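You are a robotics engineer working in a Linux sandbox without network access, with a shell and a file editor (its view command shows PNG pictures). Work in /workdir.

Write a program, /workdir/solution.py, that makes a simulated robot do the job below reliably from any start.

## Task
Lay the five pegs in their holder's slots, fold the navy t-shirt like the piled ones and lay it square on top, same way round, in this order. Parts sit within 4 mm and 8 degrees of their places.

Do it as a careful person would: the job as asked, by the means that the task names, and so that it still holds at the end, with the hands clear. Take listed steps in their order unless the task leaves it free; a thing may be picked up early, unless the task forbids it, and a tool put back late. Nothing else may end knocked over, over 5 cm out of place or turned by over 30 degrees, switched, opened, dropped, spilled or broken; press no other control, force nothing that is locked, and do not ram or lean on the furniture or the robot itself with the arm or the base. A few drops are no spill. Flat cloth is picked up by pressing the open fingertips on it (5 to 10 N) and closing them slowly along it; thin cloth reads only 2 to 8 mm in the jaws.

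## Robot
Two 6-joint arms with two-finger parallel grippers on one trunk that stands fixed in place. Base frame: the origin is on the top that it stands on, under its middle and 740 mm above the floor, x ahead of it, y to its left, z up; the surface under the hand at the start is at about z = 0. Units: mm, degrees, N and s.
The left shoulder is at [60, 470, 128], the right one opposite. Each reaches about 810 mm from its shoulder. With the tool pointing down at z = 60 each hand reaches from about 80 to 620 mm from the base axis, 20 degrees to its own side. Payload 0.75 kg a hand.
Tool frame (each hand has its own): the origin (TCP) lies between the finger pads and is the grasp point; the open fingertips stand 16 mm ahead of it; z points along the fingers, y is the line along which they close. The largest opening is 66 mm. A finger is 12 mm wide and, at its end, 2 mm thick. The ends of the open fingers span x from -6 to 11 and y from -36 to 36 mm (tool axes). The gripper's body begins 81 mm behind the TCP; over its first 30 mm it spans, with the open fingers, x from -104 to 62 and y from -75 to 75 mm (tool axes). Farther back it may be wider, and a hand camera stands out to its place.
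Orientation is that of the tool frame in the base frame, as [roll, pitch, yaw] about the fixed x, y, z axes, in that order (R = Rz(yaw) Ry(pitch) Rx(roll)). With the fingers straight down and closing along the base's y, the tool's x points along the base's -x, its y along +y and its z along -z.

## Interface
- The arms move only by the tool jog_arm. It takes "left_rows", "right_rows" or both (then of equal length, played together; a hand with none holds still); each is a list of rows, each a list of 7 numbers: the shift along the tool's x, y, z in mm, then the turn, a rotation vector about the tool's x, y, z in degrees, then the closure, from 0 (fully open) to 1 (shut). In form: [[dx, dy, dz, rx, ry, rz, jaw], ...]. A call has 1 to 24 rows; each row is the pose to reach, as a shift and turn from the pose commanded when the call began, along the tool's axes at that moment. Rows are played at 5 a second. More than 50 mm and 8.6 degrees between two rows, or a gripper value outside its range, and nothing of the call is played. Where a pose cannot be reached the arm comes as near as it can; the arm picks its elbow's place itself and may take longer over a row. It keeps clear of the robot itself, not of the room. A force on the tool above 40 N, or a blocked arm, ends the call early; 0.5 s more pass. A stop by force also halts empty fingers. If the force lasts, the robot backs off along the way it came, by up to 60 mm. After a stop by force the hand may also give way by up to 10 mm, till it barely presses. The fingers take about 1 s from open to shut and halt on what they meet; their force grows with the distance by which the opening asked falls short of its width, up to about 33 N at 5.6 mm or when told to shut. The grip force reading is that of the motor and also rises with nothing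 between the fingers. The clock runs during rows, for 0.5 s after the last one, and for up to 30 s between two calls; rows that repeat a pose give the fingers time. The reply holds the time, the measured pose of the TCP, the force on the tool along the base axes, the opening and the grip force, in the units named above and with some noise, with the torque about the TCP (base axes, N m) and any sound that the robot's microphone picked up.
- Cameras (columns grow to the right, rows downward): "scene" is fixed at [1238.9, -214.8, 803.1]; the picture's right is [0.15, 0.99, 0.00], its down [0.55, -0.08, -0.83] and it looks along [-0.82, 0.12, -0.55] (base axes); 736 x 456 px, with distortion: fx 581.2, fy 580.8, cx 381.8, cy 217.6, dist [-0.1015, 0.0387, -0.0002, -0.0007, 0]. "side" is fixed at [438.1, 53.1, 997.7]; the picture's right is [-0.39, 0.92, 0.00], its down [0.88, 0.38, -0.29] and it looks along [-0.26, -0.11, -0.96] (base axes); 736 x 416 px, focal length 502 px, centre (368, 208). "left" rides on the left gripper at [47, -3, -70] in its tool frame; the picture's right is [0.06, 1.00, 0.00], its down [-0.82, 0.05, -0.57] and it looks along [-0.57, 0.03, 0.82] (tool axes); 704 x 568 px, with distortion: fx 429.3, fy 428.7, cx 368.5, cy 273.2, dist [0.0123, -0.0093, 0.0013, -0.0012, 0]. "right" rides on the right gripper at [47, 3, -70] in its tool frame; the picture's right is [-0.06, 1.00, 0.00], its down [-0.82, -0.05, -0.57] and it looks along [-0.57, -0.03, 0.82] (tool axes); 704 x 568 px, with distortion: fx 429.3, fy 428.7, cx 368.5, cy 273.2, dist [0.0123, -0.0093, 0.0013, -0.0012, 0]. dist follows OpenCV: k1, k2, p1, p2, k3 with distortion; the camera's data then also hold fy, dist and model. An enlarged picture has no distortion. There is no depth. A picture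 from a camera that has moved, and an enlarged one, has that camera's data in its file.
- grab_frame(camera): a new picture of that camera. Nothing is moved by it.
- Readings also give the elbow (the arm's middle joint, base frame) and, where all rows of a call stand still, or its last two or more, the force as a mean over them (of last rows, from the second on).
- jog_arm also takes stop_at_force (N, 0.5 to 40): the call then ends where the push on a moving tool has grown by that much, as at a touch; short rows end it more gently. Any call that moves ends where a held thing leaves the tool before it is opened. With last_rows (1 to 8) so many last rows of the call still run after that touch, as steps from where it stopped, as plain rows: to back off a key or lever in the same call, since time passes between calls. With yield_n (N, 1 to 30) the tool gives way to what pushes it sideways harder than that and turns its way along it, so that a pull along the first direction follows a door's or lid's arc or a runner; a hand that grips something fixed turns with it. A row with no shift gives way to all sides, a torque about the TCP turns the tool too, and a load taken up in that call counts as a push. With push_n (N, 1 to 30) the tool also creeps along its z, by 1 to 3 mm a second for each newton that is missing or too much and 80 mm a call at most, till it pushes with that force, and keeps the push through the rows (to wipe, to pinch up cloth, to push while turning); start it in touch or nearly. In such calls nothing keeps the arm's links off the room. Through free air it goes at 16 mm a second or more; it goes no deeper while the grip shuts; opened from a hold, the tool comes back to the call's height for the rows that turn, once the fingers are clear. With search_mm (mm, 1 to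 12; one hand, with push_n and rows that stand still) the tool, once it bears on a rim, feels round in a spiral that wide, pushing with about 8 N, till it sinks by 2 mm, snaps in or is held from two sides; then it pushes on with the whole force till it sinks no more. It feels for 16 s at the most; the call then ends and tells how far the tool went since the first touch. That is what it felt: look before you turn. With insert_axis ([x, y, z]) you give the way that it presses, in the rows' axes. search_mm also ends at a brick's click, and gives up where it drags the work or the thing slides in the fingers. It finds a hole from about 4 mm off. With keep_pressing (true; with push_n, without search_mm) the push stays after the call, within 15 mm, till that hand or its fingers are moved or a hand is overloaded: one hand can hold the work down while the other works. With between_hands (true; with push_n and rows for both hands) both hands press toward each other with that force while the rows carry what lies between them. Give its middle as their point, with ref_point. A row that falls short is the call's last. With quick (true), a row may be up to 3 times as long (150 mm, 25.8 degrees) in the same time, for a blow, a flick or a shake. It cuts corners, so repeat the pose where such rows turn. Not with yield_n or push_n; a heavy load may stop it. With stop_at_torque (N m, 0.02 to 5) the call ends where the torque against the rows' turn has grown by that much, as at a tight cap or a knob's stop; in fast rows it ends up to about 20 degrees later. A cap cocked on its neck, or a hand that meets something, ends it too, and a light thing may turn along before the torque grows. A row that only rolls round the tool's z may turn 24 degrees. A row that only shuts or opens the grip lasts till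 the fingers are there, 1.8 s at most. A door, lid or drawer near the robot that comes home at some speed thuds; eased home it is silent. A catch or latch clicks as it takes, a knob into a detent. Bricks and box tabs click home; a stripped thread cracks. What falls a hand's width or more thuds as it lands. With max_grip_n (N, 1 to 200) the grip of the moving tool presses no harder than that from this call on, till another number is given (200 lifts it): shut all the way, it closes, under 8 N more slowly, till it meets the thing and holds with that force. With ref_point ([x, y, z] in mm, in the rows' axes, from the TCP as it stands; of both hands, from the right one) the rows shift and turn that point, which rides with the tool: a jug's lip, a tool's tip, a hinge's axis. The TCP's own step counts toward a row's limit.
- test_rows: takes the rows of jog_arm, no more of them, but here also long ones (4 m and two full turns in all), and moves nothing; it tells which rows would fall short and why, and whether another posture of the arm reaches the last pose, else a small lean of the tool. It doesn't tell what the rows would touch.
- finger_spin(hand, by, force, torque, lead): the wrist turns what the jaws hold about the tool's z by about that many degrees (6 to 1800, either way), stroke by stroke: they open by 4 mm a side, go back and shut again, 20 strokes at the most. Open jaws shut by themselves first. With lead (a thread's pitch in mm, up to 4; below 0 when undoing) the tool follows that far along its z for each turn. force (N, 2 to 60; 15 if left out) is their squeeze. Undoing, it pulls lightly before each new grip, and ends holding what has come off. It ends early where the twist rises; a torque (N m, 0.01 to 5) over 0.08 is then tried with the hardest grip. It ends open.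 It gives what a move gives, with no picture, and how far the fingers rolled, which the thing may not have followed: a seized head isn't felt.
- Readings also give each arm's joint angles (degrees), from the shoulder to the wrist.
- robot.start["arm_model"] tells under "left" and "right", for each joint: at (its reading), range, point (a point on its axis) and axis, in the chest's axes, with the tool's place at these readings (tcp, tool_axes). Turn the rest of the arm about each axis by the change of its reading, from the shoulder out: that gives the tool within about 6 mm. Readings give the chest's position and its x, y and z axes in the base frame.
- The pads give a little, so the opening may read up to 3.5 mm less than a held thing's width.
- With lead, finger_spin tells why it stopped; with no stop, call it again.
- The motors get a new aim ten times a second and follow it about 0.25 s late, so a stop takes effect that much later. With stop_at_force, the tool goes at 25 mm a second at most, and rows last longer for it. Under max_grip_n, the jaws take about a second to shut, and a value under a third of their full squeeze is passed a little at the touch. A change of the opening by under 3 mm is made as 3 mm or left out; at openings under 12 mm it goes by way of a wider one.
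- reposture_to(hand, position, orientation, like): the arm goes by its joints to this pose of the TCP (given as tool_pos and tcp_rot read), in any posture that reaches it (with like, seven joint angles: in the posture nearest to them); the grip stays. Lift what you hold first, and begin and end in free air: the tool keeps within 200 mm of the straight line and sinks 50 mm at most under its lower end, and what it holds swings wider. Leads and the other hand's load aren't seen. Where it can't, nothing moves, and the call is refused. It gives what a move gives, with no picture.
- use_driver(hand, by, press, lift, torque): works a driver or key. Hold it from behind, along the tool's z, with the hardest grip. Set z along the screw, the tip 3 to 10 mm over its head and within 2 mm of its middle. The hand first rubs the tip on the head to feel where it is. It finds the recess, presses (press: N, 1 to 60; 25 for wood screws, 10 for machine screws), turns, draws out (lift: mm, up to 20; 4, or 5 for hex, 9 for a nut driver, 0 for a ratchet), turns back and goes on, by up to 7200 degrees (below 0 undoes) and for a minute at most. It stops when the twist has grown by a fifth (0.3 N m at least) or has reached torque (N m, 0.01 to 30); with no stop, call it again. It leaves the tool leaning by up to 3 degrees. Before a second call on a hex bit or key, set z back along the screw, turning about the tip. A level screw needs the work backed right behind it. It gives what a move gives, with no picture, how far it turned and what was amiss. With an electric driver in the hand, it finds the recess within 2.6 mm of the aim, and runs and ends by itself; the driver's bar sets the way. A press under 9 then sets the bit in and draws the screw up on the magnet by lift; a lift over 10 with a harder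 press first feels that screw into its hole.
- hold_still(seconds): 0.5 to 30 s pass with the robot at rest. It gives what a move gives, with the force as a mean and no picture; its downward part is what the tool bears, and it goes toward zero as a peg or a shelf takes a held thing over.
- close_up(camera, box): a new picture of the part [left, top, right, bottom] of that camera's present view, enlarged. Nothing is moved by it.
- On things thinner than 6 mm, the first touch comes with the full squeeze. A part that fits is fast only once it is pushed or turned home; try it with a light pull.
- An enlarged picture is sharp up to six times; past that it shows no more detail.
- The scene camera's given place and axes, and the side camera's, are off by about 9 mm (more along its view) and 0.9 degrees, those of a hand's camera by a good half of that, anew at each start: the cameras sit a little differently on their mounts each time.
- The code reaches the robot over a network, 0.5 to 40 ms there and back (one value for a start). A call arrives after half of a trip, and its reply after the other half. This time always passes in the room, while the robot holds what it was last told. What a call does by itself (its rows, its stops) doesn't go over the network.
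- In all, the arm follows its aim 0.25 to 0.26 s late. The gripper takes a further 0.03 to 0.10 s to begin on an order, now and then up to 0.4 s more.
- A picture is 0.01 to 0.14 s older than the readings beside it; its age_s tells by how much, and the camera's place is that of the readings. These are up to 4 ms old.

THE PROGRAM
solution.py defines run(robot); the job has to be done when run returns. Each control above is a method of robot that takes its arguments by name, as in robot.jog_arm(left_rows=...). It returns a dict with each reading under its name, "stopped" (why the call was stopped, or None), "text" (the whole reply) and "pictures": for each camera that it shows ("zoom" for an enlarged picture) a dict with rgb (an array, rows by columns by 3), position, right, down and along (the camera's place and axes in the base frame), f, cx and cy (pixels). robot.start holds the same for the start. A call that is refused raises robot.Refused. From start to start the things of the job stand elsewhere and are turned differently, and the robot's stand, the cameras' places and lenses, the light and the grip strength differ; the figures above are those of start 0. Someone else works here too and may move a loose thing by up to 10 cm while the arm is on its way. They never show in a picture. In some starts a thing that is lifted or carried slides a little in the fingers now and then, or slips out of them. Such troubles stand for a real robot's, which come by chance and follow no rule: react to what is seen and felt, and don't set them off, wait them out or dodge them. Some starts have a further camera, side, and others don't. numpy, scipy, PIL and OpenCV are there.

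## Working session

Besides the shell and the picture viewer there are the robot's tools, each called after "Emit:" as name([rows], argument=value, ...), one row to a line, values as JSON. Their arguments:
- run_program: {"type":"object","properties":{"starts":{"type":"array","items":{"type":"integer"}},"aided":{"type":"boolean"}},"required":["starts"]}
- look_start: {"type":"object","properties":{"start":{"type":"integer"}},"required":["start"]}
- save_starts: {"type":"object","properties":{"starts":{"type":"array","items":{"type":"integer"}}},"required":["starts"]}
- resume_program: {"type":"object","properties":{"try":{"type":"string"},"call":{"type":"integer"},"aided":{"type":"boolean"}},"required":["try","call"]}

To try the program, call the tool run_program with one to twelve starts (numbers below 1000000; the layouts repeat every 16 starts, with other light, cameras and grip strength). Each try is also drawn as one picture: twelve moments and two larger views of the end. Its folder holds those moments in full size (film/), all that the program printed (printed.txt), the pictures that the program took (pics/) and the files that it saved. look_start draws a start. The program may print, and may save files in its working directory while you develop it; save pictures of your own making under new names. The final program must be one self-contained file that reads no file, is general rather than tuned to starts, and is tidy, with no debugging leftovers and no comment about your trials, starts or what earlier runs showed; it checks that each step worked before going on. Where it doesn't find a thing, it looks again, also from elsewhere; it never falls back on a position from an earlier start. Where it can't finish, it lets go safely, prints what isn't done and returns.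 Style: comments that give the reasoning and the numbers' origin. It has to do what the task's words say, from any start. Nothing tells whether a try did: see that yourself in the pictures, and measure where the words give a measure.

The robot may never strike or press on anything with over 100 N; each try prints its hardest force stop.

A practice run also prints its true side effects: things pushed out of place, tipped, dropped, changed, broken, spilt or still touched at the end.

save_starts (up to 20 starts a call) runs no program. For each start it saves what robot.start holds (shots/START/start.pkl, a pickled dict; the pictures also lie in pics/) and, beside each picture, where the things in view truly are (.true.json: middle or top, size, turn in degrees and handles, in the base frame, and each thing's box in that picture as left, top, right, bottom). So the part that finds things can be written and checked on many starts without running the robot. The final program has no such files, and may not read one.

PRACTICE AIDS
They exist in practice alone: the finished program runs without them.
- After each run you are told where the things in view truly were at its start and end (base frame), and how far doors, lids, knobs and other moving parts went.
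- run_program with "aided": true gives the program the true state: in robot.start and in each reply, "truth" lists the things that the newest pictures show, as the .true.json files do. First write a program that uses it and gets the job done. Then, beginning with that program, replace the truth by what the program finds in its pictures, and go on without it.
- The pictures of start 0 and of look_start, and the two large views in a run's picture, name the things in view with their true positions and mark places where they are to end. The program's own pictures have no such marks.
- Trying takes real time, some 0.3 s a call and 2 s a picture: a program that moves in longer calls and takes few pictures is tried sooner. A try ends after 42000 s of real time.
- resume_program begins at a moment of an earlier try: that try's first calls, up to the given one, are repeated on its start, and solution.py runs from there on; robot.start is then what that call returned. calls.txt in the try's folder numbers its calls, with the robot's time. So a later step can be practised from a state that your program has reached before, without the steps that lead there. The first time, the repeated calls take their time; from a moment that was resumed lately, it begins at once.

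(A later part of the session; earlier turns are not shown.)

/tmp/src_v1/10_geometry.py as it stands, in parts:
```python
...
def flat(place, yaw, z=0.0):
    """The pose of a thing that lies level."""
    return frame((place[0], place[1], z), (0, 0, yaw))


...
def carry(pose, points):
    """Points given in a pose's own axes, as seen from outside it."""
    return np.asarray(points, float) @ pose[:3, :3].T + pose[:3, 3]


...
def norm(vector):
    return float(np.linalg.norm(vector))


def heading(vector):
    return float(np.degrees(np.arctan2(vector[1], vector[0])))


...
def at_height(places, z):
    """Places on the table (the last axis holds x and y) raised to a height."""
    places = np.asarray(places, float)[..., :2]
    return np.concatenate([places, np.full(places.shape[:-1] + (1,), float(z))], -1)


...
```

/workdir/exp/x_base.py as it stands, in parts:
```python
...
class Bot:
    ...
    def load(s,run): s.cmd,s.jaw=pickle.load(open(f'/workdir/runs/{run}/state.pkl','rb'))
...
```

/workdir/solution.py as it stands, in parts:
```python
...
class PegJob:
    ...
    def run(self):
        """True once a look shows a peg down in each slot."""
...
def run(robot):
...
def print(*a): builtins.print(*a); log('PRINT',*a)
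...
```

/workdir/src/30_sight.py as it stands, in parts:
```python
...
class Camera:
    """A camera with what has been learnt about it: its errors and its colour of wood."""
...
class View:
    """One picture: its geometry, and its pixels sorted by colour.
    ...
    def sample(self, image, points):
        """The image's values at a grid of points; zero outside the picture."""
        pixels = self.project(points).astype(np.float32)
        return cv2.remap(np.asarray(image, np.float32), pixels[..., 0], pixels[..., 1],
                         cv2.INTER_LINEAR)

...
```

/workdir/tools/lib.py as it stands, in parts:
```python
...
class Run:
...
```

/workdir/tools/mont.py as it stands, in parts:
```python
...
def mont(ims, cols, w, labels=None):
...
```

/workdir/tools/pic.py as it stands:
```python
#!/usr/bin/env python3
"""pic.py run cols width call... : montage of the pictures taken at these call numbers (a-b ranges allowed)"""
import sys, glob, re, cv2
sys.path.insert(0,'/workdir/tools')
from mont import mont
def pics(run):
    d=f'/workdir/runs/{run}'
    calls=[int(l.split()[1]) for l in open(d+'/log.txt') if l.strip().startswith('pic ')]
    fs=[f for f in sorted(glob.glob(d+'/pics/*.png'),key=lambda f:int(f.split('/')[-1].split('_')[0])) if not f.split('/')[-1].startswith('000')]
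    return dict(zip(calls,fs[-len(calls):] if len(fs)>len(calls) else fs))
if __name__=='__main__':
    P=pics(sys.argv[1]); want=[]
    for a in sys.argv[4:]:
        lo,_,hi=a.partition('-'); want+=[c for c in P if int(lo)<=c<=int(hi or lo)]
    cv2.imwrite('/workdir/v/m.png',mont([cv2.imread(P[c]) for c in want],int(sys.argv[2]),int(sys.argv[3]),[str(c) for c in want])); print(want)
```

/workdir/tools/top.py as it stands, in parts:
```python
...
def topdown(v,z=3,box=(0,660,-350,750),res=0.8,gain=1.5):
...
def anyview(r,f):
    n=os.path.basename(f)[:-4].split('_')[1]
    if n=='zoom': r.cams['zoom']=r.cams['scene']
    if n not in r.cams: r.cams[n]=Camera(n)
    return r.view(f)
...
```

View /workdir/v/m.png

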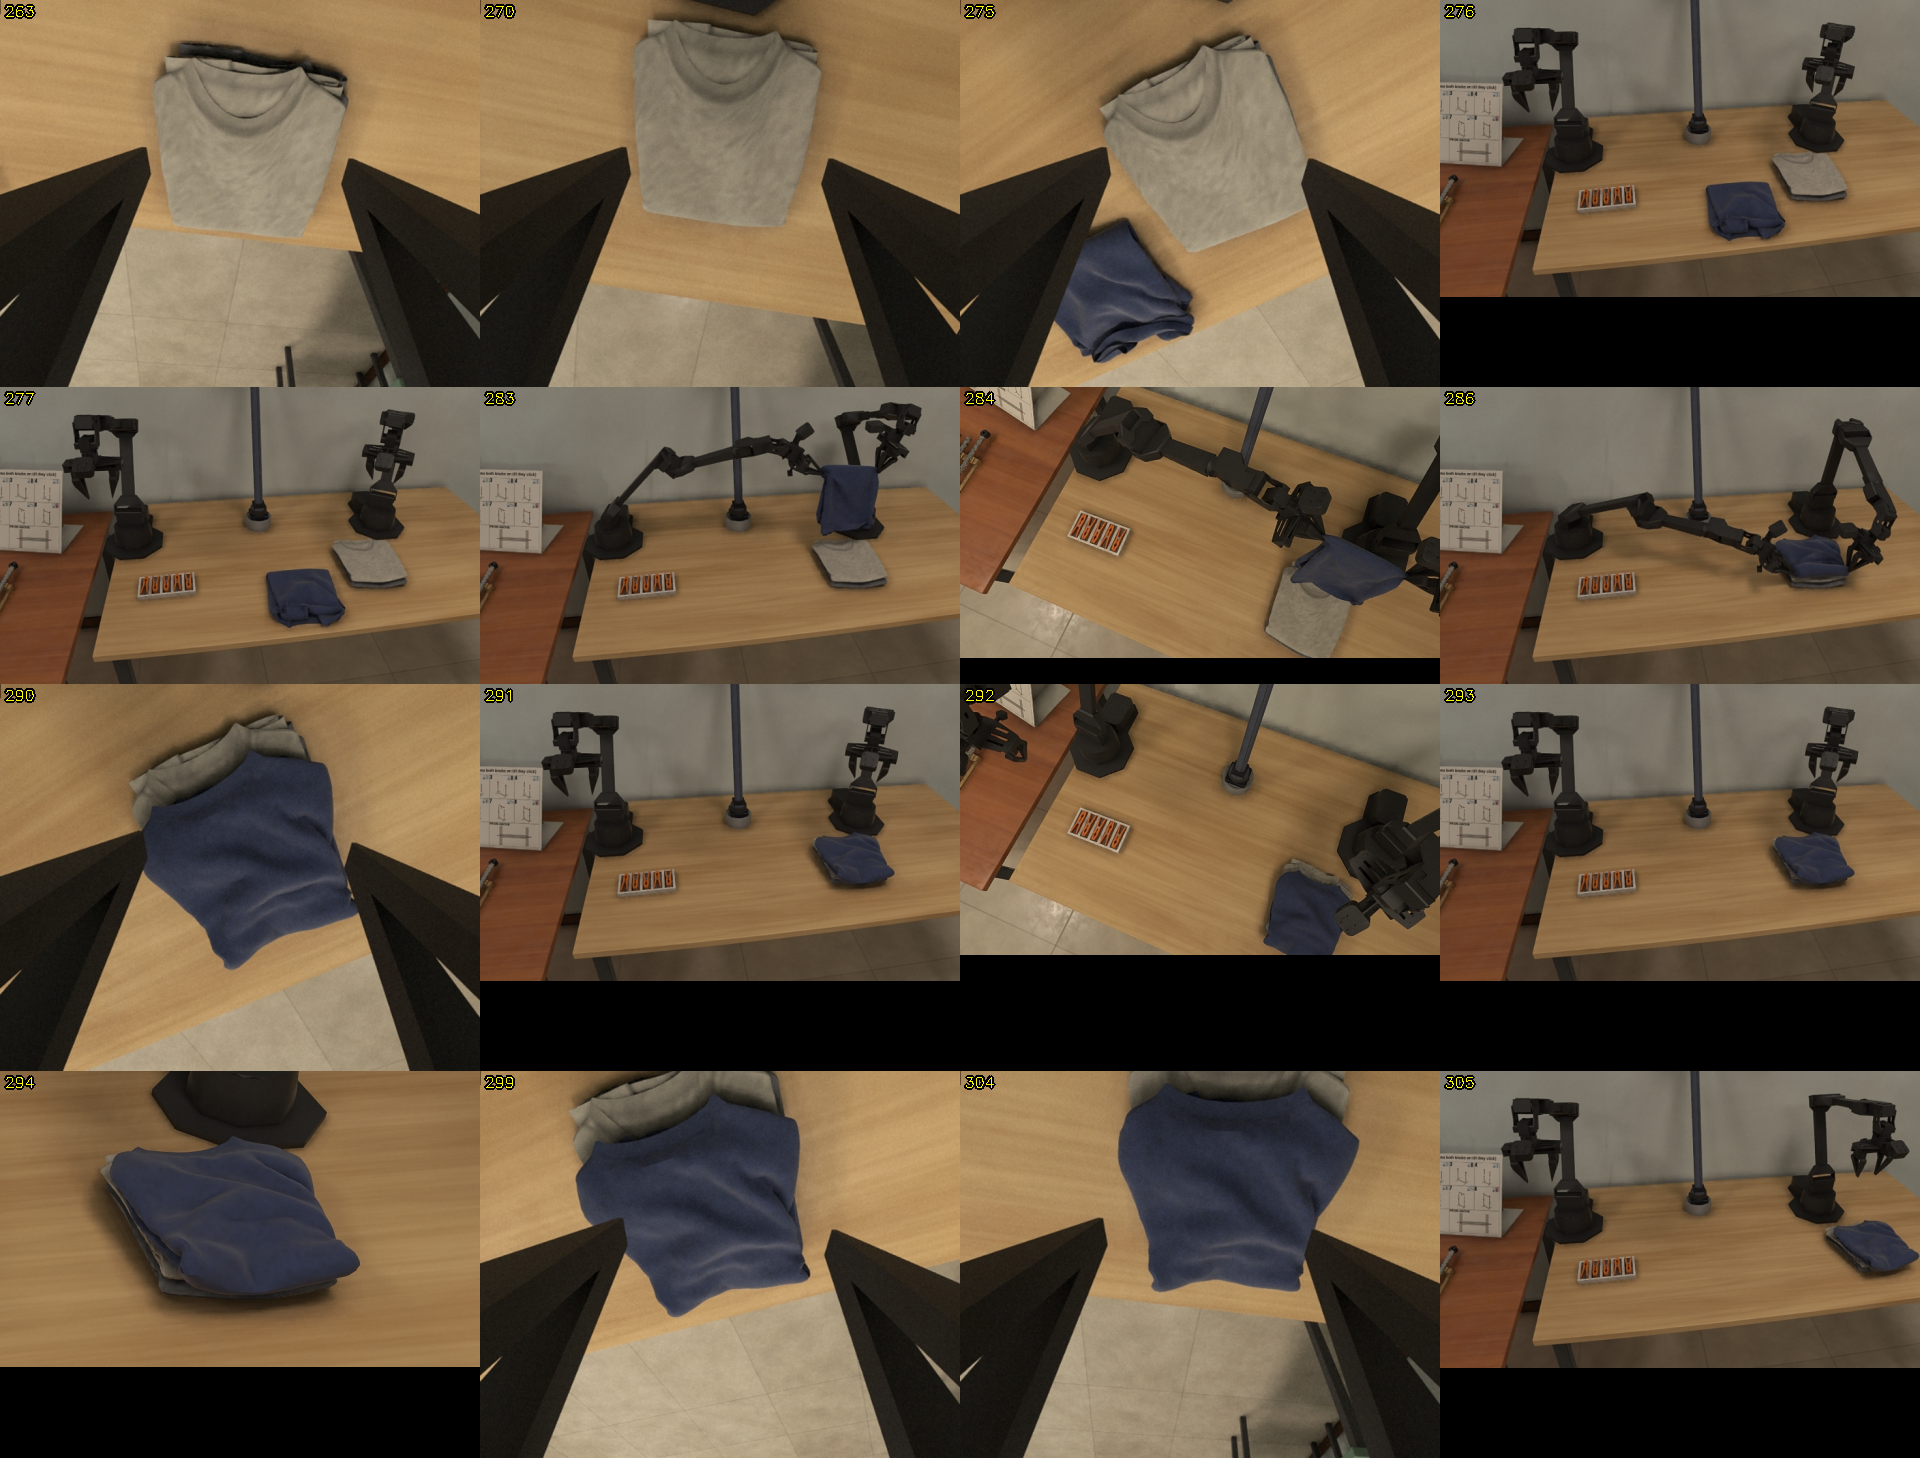

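```bash
cd /workdir
for i in 6 7 8 9 11 12; do echo "## e$i"; cat exp/e$i.py; done; for r in 018 019 020 021 022 023 025 026; do echo "## $r"; tail -25 runs/${r}_start0/solution.py | sed -n '/^def main/,$p' | md5sum; grep -v "^    t=\|^friction\|^    pic" runs/${r}_start0/log.txt | cut -c1-170; done
```

```text
## e6
def main(robot):
    boot(robot,'016_start0/s2'); d=np.array((0,1.))
    for x,opening,inside in((300,36,10),(240,24,15),(190,54,4)):
        v=hover(L,(x,262),0); e=edge_at(v,(x,262),d); log('EDGE',e)
        pinch({L:(e-inside*d,0)},opening=opening,high=50,must=False)
        mv({L:[step(L.aim['tip']+(0,0,25)),step(rows=1)]}); cell.eyes.look('left'); log('W',L.width)
        mv({L:[step(L.aim['tip']+(0,8,-20)),step(opening=30,rows=3),step(at_height(L.aim['tip'],70))]})
    v=hover(L,(135,250),0); e=edge_at(v,(135,250),d); log('EDGE',e)
    pinch({L:(e-10*d,0)},opening=36,high=50)
    mv({L:arc(L.tip,e-118*d,45,14)}); cell.eyes.look('left'); release(L)
    mv({L:[step((200,420,200))]}); snap('scene','side'); save('s1')
## e7
def main(robot):
    boot(robot,'018_start0/s1')
    pinch({R:corner(R,(312,8),np.array((-.2,-1.)))},opening=46,high=60)
    mv({L:[step((400,360,380)),step((480,400,380),-90,(0,-40))],R:[step((380,-50,200)),step((480,-80,380),90,(0,40))]},stride=46)
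    holding(L,R); snap('scene')
    mv({L:[step((170,330,50),lean=(0,-30))],R:[step((170,-150,50),lean=(0,30))]})
    release(L); snap('scene','side'); save('s2')
    C,neck=shirt(); S=C[2]; d=toward(heading(S-neck)+20)
    pinch({L:corner(L,S,d,heading(d))},opening=46,high=60)
    mv({L:[step((350,150,250),-90,(0,0)),step((260,235,560),-90,(0,-30)),step(rows=3)],R:[step((230,-120,200)),step((260,-85,490),90,(0,30))]},stride=46)
    holding(L,R); snap('scene','side'); save('s3')
    mv({L:[step((120,235,560)),step((150,235,500)),step((500,235,110)),step((560,235,25),lean=(0,-10))],R:[step((130,-85,490)),step((150,-85,430)),step((480,-85,40)),step((485,-85,25),lean=(0,10))]})
    release(L,R); mv({a:[cell.rest_step(a)] for a in(L,R)},stride=48)
    snap('scene','side'); save('s4')
## e8
def main(robot):
    boot(robot,'018_start0/s1')
    for p,op in(((322,24),46),((335,48),60)):
        yaw=93
        mv({R:[step(at_height(p,60),yaw,pinch_lean(R,p,yaw),op),step(at_height(p,16))]},stride=46)
        mv({R:[step(at_height(p,8))]}); cell.eyes.look('right')
        for w in [op]+list(np.linspace(op,0,5)[1:]):
            r=cell.robot.jog_arm(right_rows=[[0,0,0,0,0,0,1-w/66]],push_n=6,keep_pressing=True); hands.take(r); log(r['clock'],R.tip,R.force,R.width,r['right_finger_force'],[l for l in r['text'].split('\n') if not l.startswith(('clock','left_','right_','chest'))]); cell.eyes.look('right')
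        R.command=R.forward(R.joints); R.aim=dict(R.aim,tip=R.tip,opening=0.)
        mv({R:[step(R.tip+(0,0,25))]}); cell.eyes.look('right'); log('W',R.width)
        mv({R:[step(R.aim['tip']+(0,0,-15)),step(opening=40,rows=3),step(R.aim['tip']+(0,0,30))]})
## e9
def main(robot):
    boot(robot,'021_start0/s2'); sync(195)
    release(R)
    pinch({R:((452,32),95)},opening=46,high=60)
    mv({L:[step((200,330,200)),step((300,345,420),-90,(0,-30)),step((250,345,400)),step(rows=4)],R:[step((420,-20,150)),step((300,-115,420),90,(0,30)),step((250,-115,400))]},stride=46)
    holding(L,R); snap('scene','side'); save('s1')
    mv({a:[step((190,y,370)),step((240,y,330)),step((520,y,130)),step((520,y,25))] for a,y in((L,345),(R,-115))})
    snap('scene'); save('s2')
    release(L,R); mv({a:[cell.rest_step(a)] for a in(L,R)},stride=48)
    snap('scene','side'); save('s3')
## e11
def main(robot):
    boot(robot,'025_start0/s3')
    pinch({L:((256,222),-90),R:((262,-63),90)},opening=44,high=80)
    yl,yr=L.tip[1]+3,R.tip[1]-3
    mv({a:[step((250,y,70)),step((200,y,130)),step((125,y,60)),step((122,y,12))] for a,y in((L,yl),(R,yr))},stride=30)
    holding(L,R); snap('scene'); save('s1')
    release(L,R,opening=44); mv({a:[cell.rest_step(a)] for a in(L,R)},stride=48)
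    snap('scene','side'); save('s2')
## e12
def fold(arm,p,q,yaw,height,z_end=14,**kw):
    pinch({arm:(p,yaw)},high=60,**kw); a=arm.tip[:2]; q=np.array(q,float); q=q+(p-a)*(-1,1)
    mv({arm:arc(a,q,height,z_end)},stride=25); log('FOLD',a,q,arm.tip,arm.width)
    release(arm,opening=44,up=70)
def main(robot):
    boot(robot,'026_start0/s2')
    cell.view_from(L,vantage(L,(520,84),170))
    mv({L:[cell.rest_step(L)]},stride=48)
    fold(R,np.array((400,-135.)),(400,89),90,85)
    mv({R:[step((250,-250,150))]},stride=48); snap('scene')
    fold(L,np.array((400,303.)),(400,79),-90,85)
    mv({L:[step((250,400,150))]},stride=48); snap('scene')
    fold(R,np.array((128,-82.)),(128,46),90,50)
    mv({R:[step((250,-250,150))]},stride=48)
    fold(L,np.array((125,242.)),(125,130),-90,50)
    mv({a:[cell.rest_step(a)] for a in(L,R)},stride=48)
    snap('scene','side'); save('s1')
## 018
296170c128ad67a5982d5604ca6dab86  -
  SHIRT [[427, 272, 6], [398, 227, 2], [363, 286, 1], [363, 106, 7]] [329.0, 216.0, 2.0] 0.2 80.0
PINCH [('left', 3.1, array([367.4, 124.5,   3.3]))]
  SHIRT [[359, -134, 236], [315, -115, 77], [395, -16, 139], [340, -114, 572]] [323.0, -88.0, 372.0] 0.12 614.0
  SHIRT [[340, 241, 13], [303, 12, 2], [402, 155, 1], [324, 344, 335]] [319.0, 352.0, 110.0] 0.27 360.0
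SAVED s1 after call 187
H [315.7  15.4] [303.  13.   2.]
H [312.5   5.5] [0.3 0.9]
PINCH [('right', 1.0, array([320.1,  30. ,   2.1]))]
   retry last leg
  SHIRT [[471, 373, 15], [303, 202, 2], [460, 266, 1], [484, 419, 374]] [484.0, 444.0, 152.0] 0.23 399.0
PRINT ABORT lost
## 019
c48bc53e2c51db51701a9ad2f085c43f  -
CORNER [303.4   3.6]
GRIP (np.float64(28.336228448267445), array([322.4,  23.6]), 93.69006752597979)
PINCH [('right', 0.0, array([322. ,  30.5,   2.4]))]
  SHIRT [[340, 241, 13], [318, 19, 1], [402, 155, 1], [323, 344, 335]] [312.0, 348.0, 110.0] 0.26 359.0
PRINT ABORT pinch missed
## 020
dd8a9d08facfb17575a34e2efd2bf712  -
309.9 [320.5  24.1   4.7] [1.6 2.4 1. ] 45.1 0.0 ["right joints allow a turn about the tool's z of: [200.0, -140.0]"]
311.7 [320.8  26.4   2.4] [-1.  -2.7  7.1] 34.6 0.1 ["right joints allow a turn about the tool's z of: [200.0, -140.0]"]
312.9 [320.5  26.7   2.3] [-1.4 -1.2  8.4] 22.0 1.3 ["right joints allow a turn about the tool's z of: [200.0, -140.0]"]
314.6 [322.4  27.    2.4] [1.3 1.5 6. ] 11.2 0.2 ["right joints allow a turn about the tool's z of: [200.0, -140.0]"]
320.2 [321.8  26.5   2.2] [-2.5 -3.3  7.5] 3.1 9.5 ["right joints allow a turn about the tool's z of: [200.0, -140.0]"]
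W 3.1
326.0 [332.1  51.2   6.9] [-2.6 -4.3  0.5] 59.8 0.1 ["right joints allow a turn about the tool's z of: [200.0, -140.0]"]
327.7 [334.   54.1   3.6] [-1.3 -3.5  6.7] 44.8 0.4 ["right joints allow a turn about the tool's z of: [200.0, -140.0]"]
329.1 [335.6  55.2   3.7] [-0.3  0.   9.2] 30.1 0.6 ["right joints allow a turn about the tool's z of: [200.0, -140.0]"]
330.3 [332.9  54.6   3.7] [-2.4 -3.7  6.8] 13.6 1.6 ["right joints allow a turn about the tool's z of: [200.0, -140.0]"]
331.9 [333.6  55.4   3.5] [-0.6  2.1  9.9] 3.1 33.1 ["right joints allow a turn about the tool's z of: [200.0, -140.0]"]
W 3.1
## 021
c48bc53e2c51db51701a9ad2f085c43f  -
CORNER [303.5   3.8]
GRIP (np.float64(27.452941017470888), array([319.5,  25.8]), 83.69006752597979)
PINCH [('right', 1.8, array([321.2,  31.8,   2.3]))]
  SHIRT [[444, 96, 135], [474, -79, 323], [505, 49, 40], [484, 416, 364]] [512.0, 306.0, 149.0] 0.22 389.0
  SHIRT [[318, 54, 2], [204, -128, 6], [488, 27, 1], [130, 345, 11]] [379.0, 282.0, 2.0] 0.62 59.0
SAVED s2 after call 198
CORNER [482.   11.1]
GRIP (np.float64(29.568883707497267), array([456. ,  24.1]), -56.85566683709651)
PINCH [('left', 4.2, array([458.4,  21.6,   3.9]))]
  SHIRT [[330, -66, 203], [278, -87, 438], [268, 216, 561], [217, 200, 55]] [328.0, 270.0, 298.0] 0.21 580.0
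SAVED s3 after call 206
   retry last leg
  SHIRT [[311, -72, 2], [467, -91, 3], [590, 238, -12], [109, 204, 3]] [367.0, 314.0, 2.0] 0.76 37.0
SAVED s4 after call 212
## 022
cd58422ac94d2644b1c28aef6f628a34  -
## 023
d9d9a7e883e0f1894c02e45b148f224f  -
PINCH [('right', 0.0, array([454.5,  36.7,   4.6]))]
  SHIRT [[318, 54, 2], [208, -128, 2], [489, 32, 1], [169, 350, 43]] [379.0, 283.0, 2.0] 0.61 66.0
PRINT ABORT pinch missed
## 025
d4fc81fde634dac24cebce24d683b401  -
PINCH 0 7.0 [('right', 0.0, array([453.4,  45.4,   4.7]), array([ 1.4, 13.4]), 24)]
PINCH 1 3.0 [('right', 3.5, array([448.7,  53. ,   4.8]), array([-2.9, 16. ]), 24)]
  SHIRT [[282, 240, 40], [259, -84, 51], [256, -128, 381], [256, 362, 391]] [300.0, 109.0, 291.0] 0.18 412.0
SAVED s1 after call 206
  SHIRT [[226, 248, 10], [233, -89, 12], [518, -128, 8], [523, 364, 13]] [582.0, 108.0, -45.0] 0.73 36.0
SAVED s2 after call 208
  SHIRT [[226, 248, 10], [233, -89, 12], [516, -128, 8], [524, 366, 13]] [577.0, 108.0, -48.0] 0.73 38.0
SAVED s3 after call 212
## 026
45f424bcecc64c04cfb602df25fffef8  -
PINCH 0 7.2 [('left', 4.9, array([258.9, 214.9,   5.5]), array([ 2.9, -7.1]), 24), ('right', 3.8, array([259.2, -50.7,   4.5]), array([-2.8, 12.3]), 24)]
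  SHIRT [[101, 249, 7], [106, -78, 13], [441, -165, 1], [448, 351, 1]] [549.0, 87.0, 2.0] 0.92 28.0
SAVED s1 after call 217
  SHIRT [[82, 250, 3], [96, -84, 4], [441, -165, 1], [448, 351, 1]] [549.0, 87.0, 2.0] 0.93 24.0
SAVED s2 after call 221
```

```bash
cd /workdir; sed -n '/^def main/,$p' runs/018_start0/solution.py; grep "^    t=" runs/018_start0/log.txt | cut -c1-110 | head -8; python3 - <<'EOF'
import sys; sys.path.insert(0,'/workdir/tools'); sys.argv=sys.argv[:1]
from top import *
ims=[];names=[]
for run,st,calls in(('018_start0','s1',None),('021_start0','s2',None),('025_start0','s3',None),('026_start0','s2',None)):
    r=Run(run,st); P=pics(run); print(run,{c:os.path.basename(f) for c,f in P.items()})
    for c,f in P.items():
        if 'side' in f: ims.append(topdown(anyview(r,f),5,(0,660,-300,500),.6,1.8)); names.append(f'{run[:3]} {c}')
cv2.imwrite('/workdir/v/m.png',mont(ims,4,480,names))
EOF
```

```text
def main(robot):
    boot(robot,'012_start0/state'); snap('scene')
    C,neck=shirt(); d=unit(np.array(DEV['navy t-shirt']['centre'])-C[3]); g=C[3,:2]+20*d
    pinch({L:(g,heading(d))},high=150,z=4)
    mv({L:[step((*g,120)),step((330,120,350),-60),step((330,0,620),-60),step((330,-110,600)),step(rows=3)]},stride=46)
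    snap('scene')
    mv({L:[step((330,330,350),lean=(0,-50))]})
    snap('side'); save('s1')
    v=cell.eyes.look('scene'); P=navy_points(v); P=P[P[:,0]>200]; H=extreme(P,np.array((0,-1.))); log('H',H,shirt()[0][1])
    v=hover(R,H,90); P=navy_points(v); P=P[np.linalg.norm(P-H,axis=1)<60]; H=extreme(P,np.array((0,-1.))); d=unit(P.mean(0)-H); log('H',H,d)
    pinch({R:(H+20*d,heading(d))},opening=50,high=60)
    mv({L:[step((400,360,380)),step((480,400,380),-90,(0,-40))],R:[step((380,-50,200)),step((480,-90,380),90,(0,40))]},stride=46)
    holding(L,R); snap('scene')
    mv({L:[step((170,340,50),lean=(0,-30))],R:[step((170,-150,50),lean=(0,30))]})
    release(L); snap('scene','side'); save('s2')
    C,neck=shirt(); S=C[2]; d=unit(C[2]*0+neck-S); d=toward(heading(d)+25)
    hover(L,S[:2]+22*d,heading(d))
    pinch({L:(S[:2]+22*d,heading(d))},high=60)
    mv({L:[step((350,150,250),-90,(0,0)),step((260,235,560),-90,(0,-30)),step(rows=3)],R:[step((230,-120,200)),step((260,-95,490),90,(0,30))]},stride=46)
    holding(L,R); snap('scene','side'); save('s3')
    mv({L:[step((120,235,560)),step((150,235,500)),step((500,235,110)),step((560,235,25),lean=(0,-10))],R:[step((130,-95,490)),step((150,-95,430)),step((480,-95,40)),step((485,-95,25),lean=(0,10))]})
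    release(L,R); mv({a:[cell.rest_step(a)] for a in(L,R)},stride=48)
    snap('scene','side'); save('s4')
    t=286.5 w=7 #180 n=18 l tip=[363.3 129.8  16.9] miss=[-0.8  3.9 -3.1] F=[ 0.  -0.7  1.1] w=45.5
    t=287.2 w=11 #181 n=1 l tip=[363.5 127.7  10.1] miss=[-0.6  1.7 -1.9] F=[-2.6  3.4  0.7] w=45.5
    t=289.6 w=28 #182 n=6 l tip=[367.4 124.5   3.3] miss=[ 3.3 -1.4 -8.7] F=[-0.1 -0.1 10.7] w=3.1
    t=295.1 w=80 #183 n=24 l tip=[333.4 120.  332.6] miss=[ 1.7 -0.3 -6.4] F=[-0.6  1.2 -3.2] w=3.1
    t=300.1 w=119 #184 n=22 l tip=[ 334.5 -112.6  594.2] miss=[ 4.5 -2.6 -5.8] F=[-3.7  6.7 -5.4] w=3.1
    t=304.5 w=154 #186 n=19 l tip=[331.5 330.3 346.5] miss=[ 1.5  0.3 -3.5] F=[3.2 1.1 1.5] w=3.1
    t=308.2 w=181 #189 n=15 r tip=[316.6  15.7  82. ] miss=[0.9 0.4 2. ] F=[-1.3 -1.7 -0.3] w=66.1
    t=310.1 w=192 #191 n=6 r tip=[319.9  24.4  17.6] miss=[ 1.  -0.1  1.6] F=[ 0.  -0.2  0.6] w=49.7
018_start0 {179: '212_scene.png', 185: '219_scene.png', 187: '221_side.png', 188: '222_scene.png', 190: '224_right.png', 196: '231_side.png'}
021_start0 {189: '225_right.png', 194: '230_scene.png', 197: '233_scene.png', 198: '234_side.png', 200: '236_left.png', 205: '241_scene.png', 206: '242_side.png', 211: '247_scene.png', 212: '248_side.png'}
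025_start0 {205: '244_scene.png', 206: '245_side.png', 208: '247_scene.png', 211: '250_scene.png', 212: '251_side.png'}
026_start0 {217: '258_scene.png', 220: '261_scene.png', 221: '262_side.png'}
```

View /workdir/v/m.png

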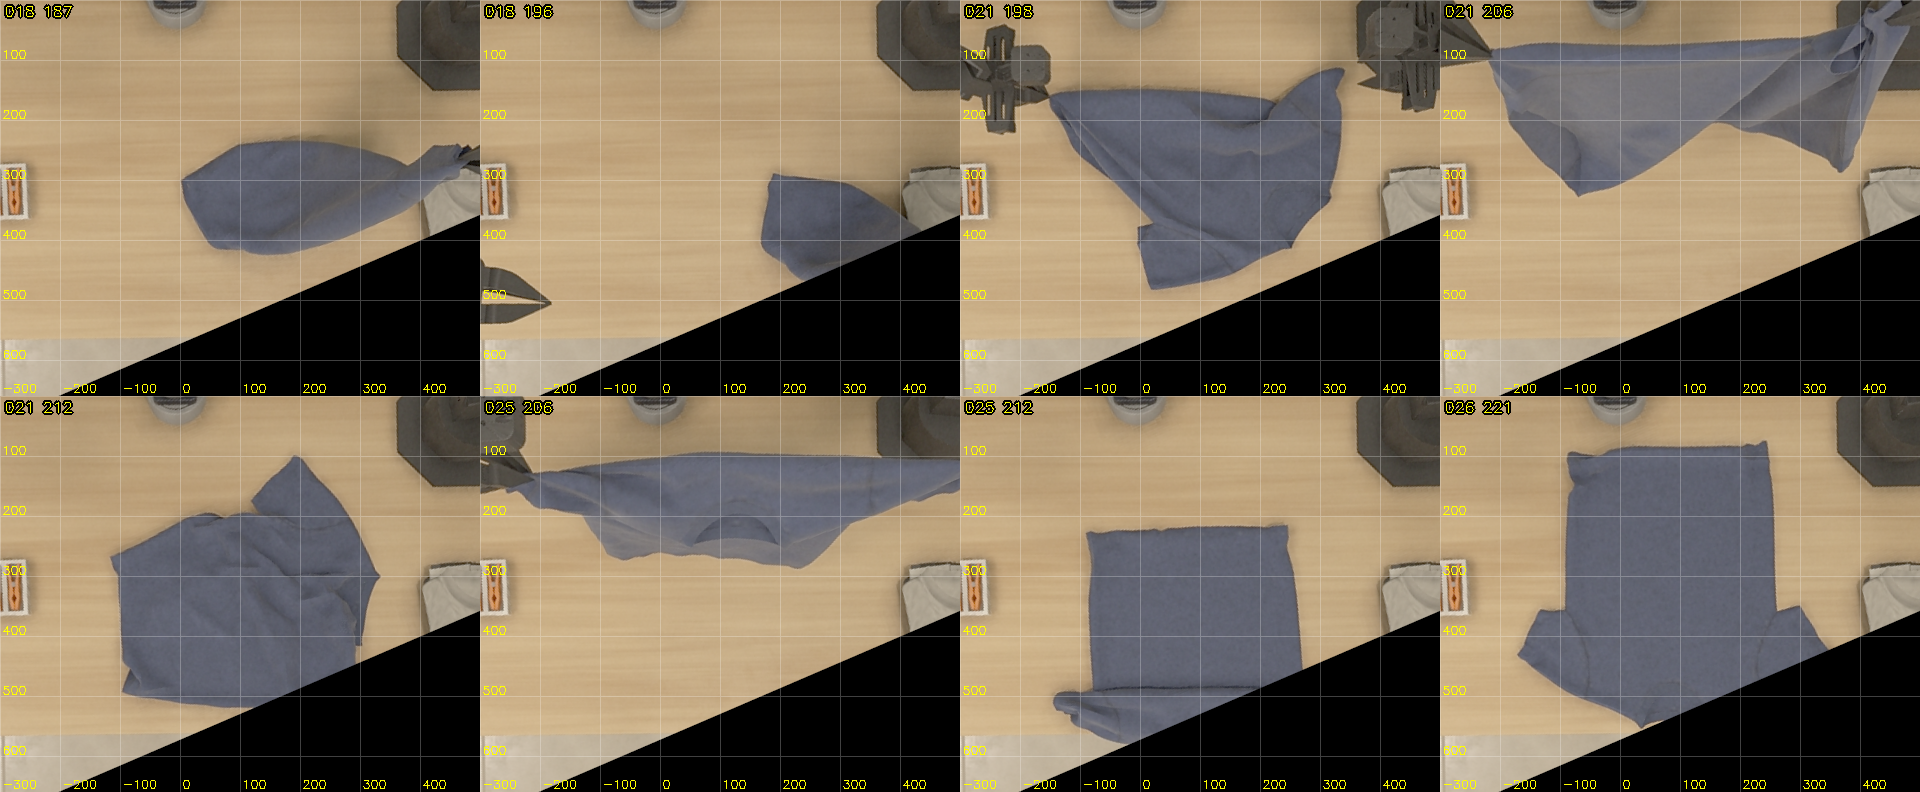

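```bash
cd /workdir; python3 - <<'EOF'
import sys; sys.path.insert(0,'/workdir/tools'); sys.argv=sys.argv[:1]
from top import *
r=Run('034_start0','s6'); P=pics('034_start0'); ims=[]
def rect(v,pose,z,res=1.5,h=170):
    g=np.stack(np.meshgrid(np.arange(-h,h,1/res),np.arange(-h,h,1/res),indexing='ij'),-1)
    im=v.sample(v.rgb[...,::-1],carry(pose,at_height(g,z))); im=(255*(im.clip(0,255)/255)**.7).astype('u1')
    cv2.rectangle(im,(int((h-107.5)*res),int((h-122)*res)),(int((h+107.5)*res),int((h+122)*res)),(0,0,255),1); return im
for c,p,z in((263,(412,508,4),39),(270,(298,502,6),39),(275,(300,329,-3),39),(290,(300,329,-3),58),(299,(337,324,-1),58),(304,(330,529,7),58)):
    ims.append(rect(anyview(r,P[c]),flat(p,p[2]),z))
r=Run('027_start0','s1'); P=pics('027_start0'); print(P)
v=anyview(r,[f for f in P.values() if 'left' in f][0]); ims.append(rect(v,flat((470,86),0),3,2.1,121))
cv2.imwrite('/workdir/v/m.png',mont(ims,4,480,['']*7))
EOF
sed -n 1,140p src/50_pegs.py
```

```text
{223: '/workdir/runs/027_start0/pics/267_left.png', 231: '/workdir/runs/027_start0/pics/276_scene.png', 238: '/workdir/runs/027_start0/pics/283_scene.png', 263: '/workdir/runs/027_start0/pics/309_scene.png', 264: '/workdir/runs/027_start0/pics/310_side.png'}
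# ---------------------------------------------------------------------- pegs

class PegJob:
    """Lays the pegs in the slots with the right hand; the left hands on what only it reaches.

    A slot leaves a peg 1.6 mm on each side and 1.9 mm at each end, and no room for fingers.
    """

    GRIP_HEIGHT = 7.5  # the fingertips take only the peg's upper half
    GRIP_OFFSET = 6.0  # toward the camera, which then sees both ends of the peg
    TILT = 12.0  # with the prongs 7 mm down in a slot the fingertips are still above its rim
    SIDE_LOOKS = ((200, -100), (480, -100), (480, -400), (250, -300), (250, 150), (480, 150),
                  (300, 380))

    def __init__(self, cell):
        self.cell, self.hands, self.eyes = cell, cell.hands, cell.eyes
        self.right = cell.right
        self.holder = self.eyes.holder()
        self.filled = [False] * len(SLOT_OFFSETS)
        self.loose = []
        self.scene = None
        self.tried = []  # where pegs have been reached for, so that others go first next time

    def run(self):
        """True once a look shows a peg down in each slot."""
        setbacks = 0
        for _ in range(25):
            try:
                self.survey()
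                if all(self.filled):
                    return True
                self.move_one()
                setbacks = 0
            except Setback as setback:
                print("Pegs:", setback)
                self.cell.let_go()
                setbacks += 1
                if setbacks > 4:
                    break
        return False

    # ---- looking

    def slot(self, number, turn=0):
        return nudged(self.holder, (0, SLOT_OFFSETS[number], SLOT_FLOOR, 0, 0, turn))

    def over_holder(self, place, margin=0.0):
        local = carry(inverse(self.holder), at_height(place, 0))[:2]
        return bool(np.all(np.abs(local) < HOLDER_SIZE / 2 + margin))

    def survey(self):
        """Find the holder, the slots that are filled and the pegs that are still loose."""
        places = itertools.cycle(self.SIDE_LOOKS)
        for attempt in range(10):
            views = None if self.holder is None else self.inspect_slots()
            if views:
                break
            if attempt % 3 == 0:
                self.cell.rest(*self.hands.both)
                found = find_holder(self.eyes.look("scene"), sizes=(8, 8, 8, 1.5, 1.5, 5))
            else:
                found = find_holder(self.cell.look_at(next(places), 260))
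            self.holder = found and flat(found[0][:2, 3], yaw_of(found[0]))
        else:
            raise Setback("the holder is not to be seen")
        if all(self.filled):
            return
        self.loose = []
        self.scene = self.eyes.look("scene")
        for view in views + [self.scene]:
            self.note_pegs(view)
        for place in self.SIDE_LOOKS:
            if self.loose:
                return
            self.note_pegs(self.cell.look_at(place, 260), least=0.3)
        if not self.loose:
            raise Setback("no loose peg is to be seen")

    def inspect_slots(self):
        """View the holder from two sides, or from all four if a peg seems to sit high.

        Each view is placed by the holder itself. Returns none if that has gone.
        """
        self.cell.rest(self.cell.left)
        views = []
        yaws = sorted((yaw_of(self.holder) + turn for turn in range(0, 360, 90)),
                      key=lambda yaw: abs(wrap(yaw - self.right.aim["yaw"])))
        for yaw in yaws:
            centre = self.holder[:2, 3]
            pose_step = vantage(self.right, centre, 170, wrap(yaw - self.right.bearing(centre)))
            if not pose_step:
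                continue
            view = self.cell.view_from(self.right, pose_step)
            seen = self.sight_holder(view)
            if seen is None:
                continue
            if not views or norm(seen[:2, 3] - centre) > 6:
                views, self.holder = [], flat(seen[:2, 3], yaw_of(seen))
            view.pose = self.holder @ inverse(seen) @ view.pose
            views.append(view)
            if len(views) > 1:
                heights = [self.height_in_slot(views, number) for number in range(len(self.filled))]
                # An end on the rim is 7.4 mm up; seated, a peg rocks by 1.6 mm on its spring.
                self.filled = [height is not None and height < 4.2 for height in heights]
                log("filled", self.filled, self.holder[:3, 3], round(yaw_of(self.holder), 1), truth_slots())  #dev
                if self.filled.count(False) == heights.count(None):
                    break
        return views if len(views) > 1 else None

    def sight_holder(self, view):
        """The holder's pose in a view, turned so that its slots keep their numbers."""
        sizes = (4, 4, 3, 0.5, 0.5, 2)
        found = fit_holder(view, self.holder, sizes) or find_holder(view, self.holder)
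        if not found:
            return None
        return nudged(found[0], (0, 0, 0, 0, 0, 180 * (found[0][:2, 0] @ self.holder[:2, 0] < 0)))

    def height_in_slot(self, views, number):
        """How far the higher end of the slot's peg is off the floor; None without a peg."""
        slot = self.slot(number)
        patches = [PegPatch(view, carry(slot, (0, 0, PEG_TOP)), 60, lowest=10) for view in views]
        patches = [patch for patch in patches if patch.judge(slot)[0] > 0.25]
        if len(patches) < 2:
            return None
        pose = max((fit_peg(patches, self.slot(number, turn), (4, 4, 4, 0, 6, 6))
                    for turn in (0, 180)),
                   key=lambda pose: sum(sum(patch.judge(pose)) for patch in patches))
        ends = carry(inverse(slot) @ pose, [(-38, 0, 0), (38, 0, 0)])
        seen = np.mean([patch.judge(pose)[0] for patch in patches])
        log("  slot", number, round(seen, 2), ends[0], ends[1])  #dev
        inside = np.all(np.abs(ends[:, :2]) < [(42.5, 4), (42.5, 9)])
        return np.abs(ends[:, 2]).max() if seen > 0.55 and inside else np.inf

    def pegs_in(self, view, least):
        """The pegs in a view, but for those that are seated."""
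        taken = [self.slot(number)[:2, 3] for number in np.flatnonzero(self.filled)]
        for pose, _ in find_pegs(view, least):
            if self.over_holder(pose[:2, 3], 15):
                # It lies between the holder's floor and its rim, not on the table.
                height = (SLOT_FLOOR + RIM) / 2
```

View /workdir/v/m.png

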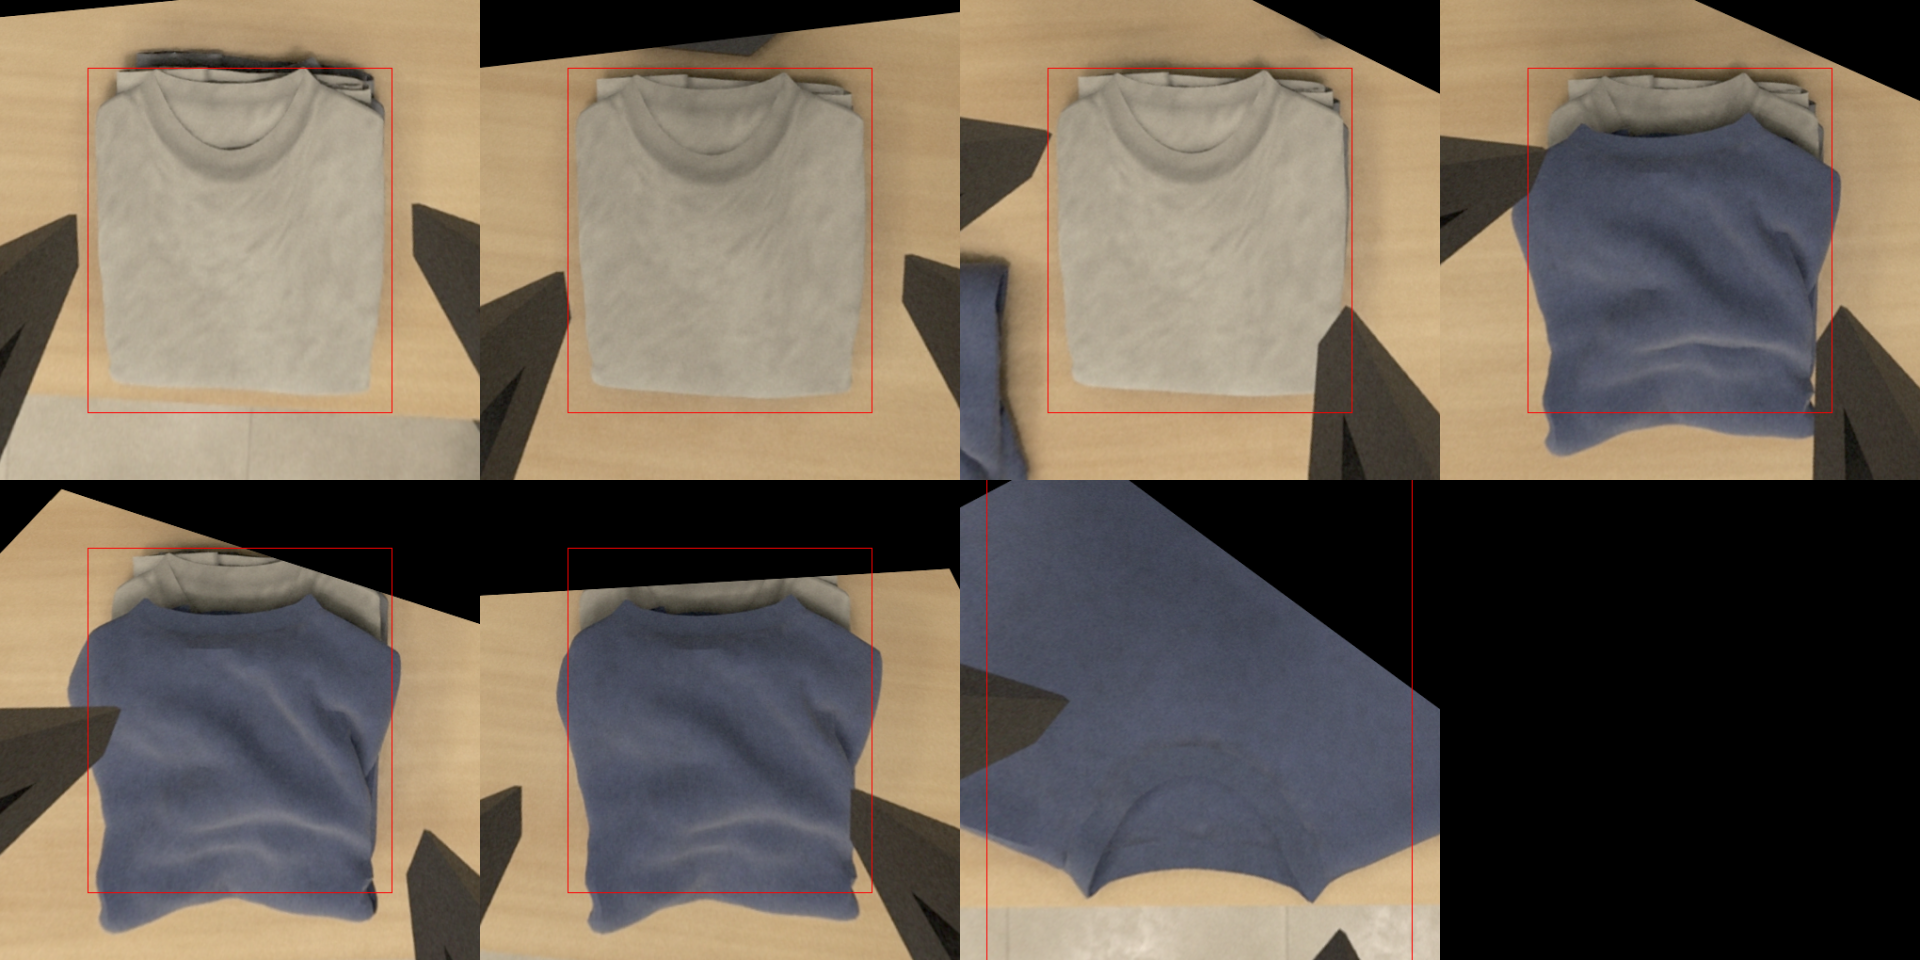

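```bash
cd /workdir; python3 - <<'EOF'
import sys; sys.path.insert(0,'/workdir/tools'); sys.argv=sys.argv[:1]
from top import *
ims=[]
for i in range(16):
    st=pickle.load(open(f'shots/{i}/start.pkl','rb')); cam=Camera('scene'); v=View(cam,st['pictures']['scene'])
    T=json.load(open(f'shots/{i}/pics/000_scene.true.json'))['things']; s=[t for t in T if 'navy' in t['name']][0]; h=[t for t in T if 'holder' in t['name']][0]
    S=np.array(s['own_corners'][3]); print(i,'heap',s['centre'][:2],'S1',S[:2],'R',round(norm(S[:2]-(60,-470))),'dir',round(heading(S-s['centre'])),'holder',h['centre'][:2],h['yaw'],[(t['centre'][:2],t['yaw']) for t in T if 'piled' in t['name']][:1])
    ims.append(topdown(v,0,(-100,700,-700,900),.3,1.3))
cv2.imwrite('/workdir/v/m.png',mont(ims,4,480,[str(i) for i in range(16)]))
EOF
```

```text
0 heap [371.0, 252.0] S1 [363. 106.] R 651 dir -93 holder [325.0, -342.0] -177.0 []
1 heap [316.0, 247.0] S1 [312. 101.] R 624 dir -92 holder [268.0, -224.0] 96.0 []
2 heap [327.0, 300.0] S1 [331. 154.] R 680 dir -88 holder [372.0, -128.0] -8.0 []
3 heap [361.0, 252.0] S1 [365. 106.] R 652 dir -88 holder [198.0, -179.0] -139.0 [([309.0, 539.0], 83.0)]
4 heap [306.0, 82.0] S1 [309. -63.] R 477 dir -89 holder [442.0, -390.0] 133.0 [([252.0, 294.0], 101.0)]
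5 heap [294.0, 174.0] S1 [244.  37.] R 539 dir -110 holder [322.0, -246.0] 167.0 []
6 heap [375.0, 271.0] S1 [340. 129.] R 661 dir -104 holder [275.0, -200.0] -81.0 []
7 heap [309.0, 256.0] S1 [295. 111.] R 627 dir -96 holder [289.0, -337.0] 85.0 []
8 heap [278.0, 218.0] S1 [286.  75.] R 590 dir -87 holder [375.0, -324.0] 176.0 []
9 heap [373.0, 273.0] S1 [379. 127.] R 677 dir -88 holder [435.0, -227.0] 77.0 []
10 heap [294.0, 239.0] S1 [299.  93.] R 612 dir -88 holder [342.0, -311.0] -73.0 []
11 heap [326.0, 178.0] S1 [356.  35.] R 585 dir -78 holder [288.0, -412.0] -102.0 []
12 heap [341.0, 284.0] S1 [330. 139.] R 666 dir -94 holder [286.0, -221.0] 95.0 []
13 heap [318.0, 49.0] S1 [346. -94.] R 472 dir -79 holder [410.0, -444.0] -91.0 [([351.0, 345.0], 104.0)]
14 heap [292.0, 248.0] S1 [327. 106.] R 635 dir -76 holder [409.0, -296.0] 41.0 []
15 heap [301.0, 265.0] S1 [288. 120.] R 633 dir -95 holder [254.0, -193.0] 97.0 []
```

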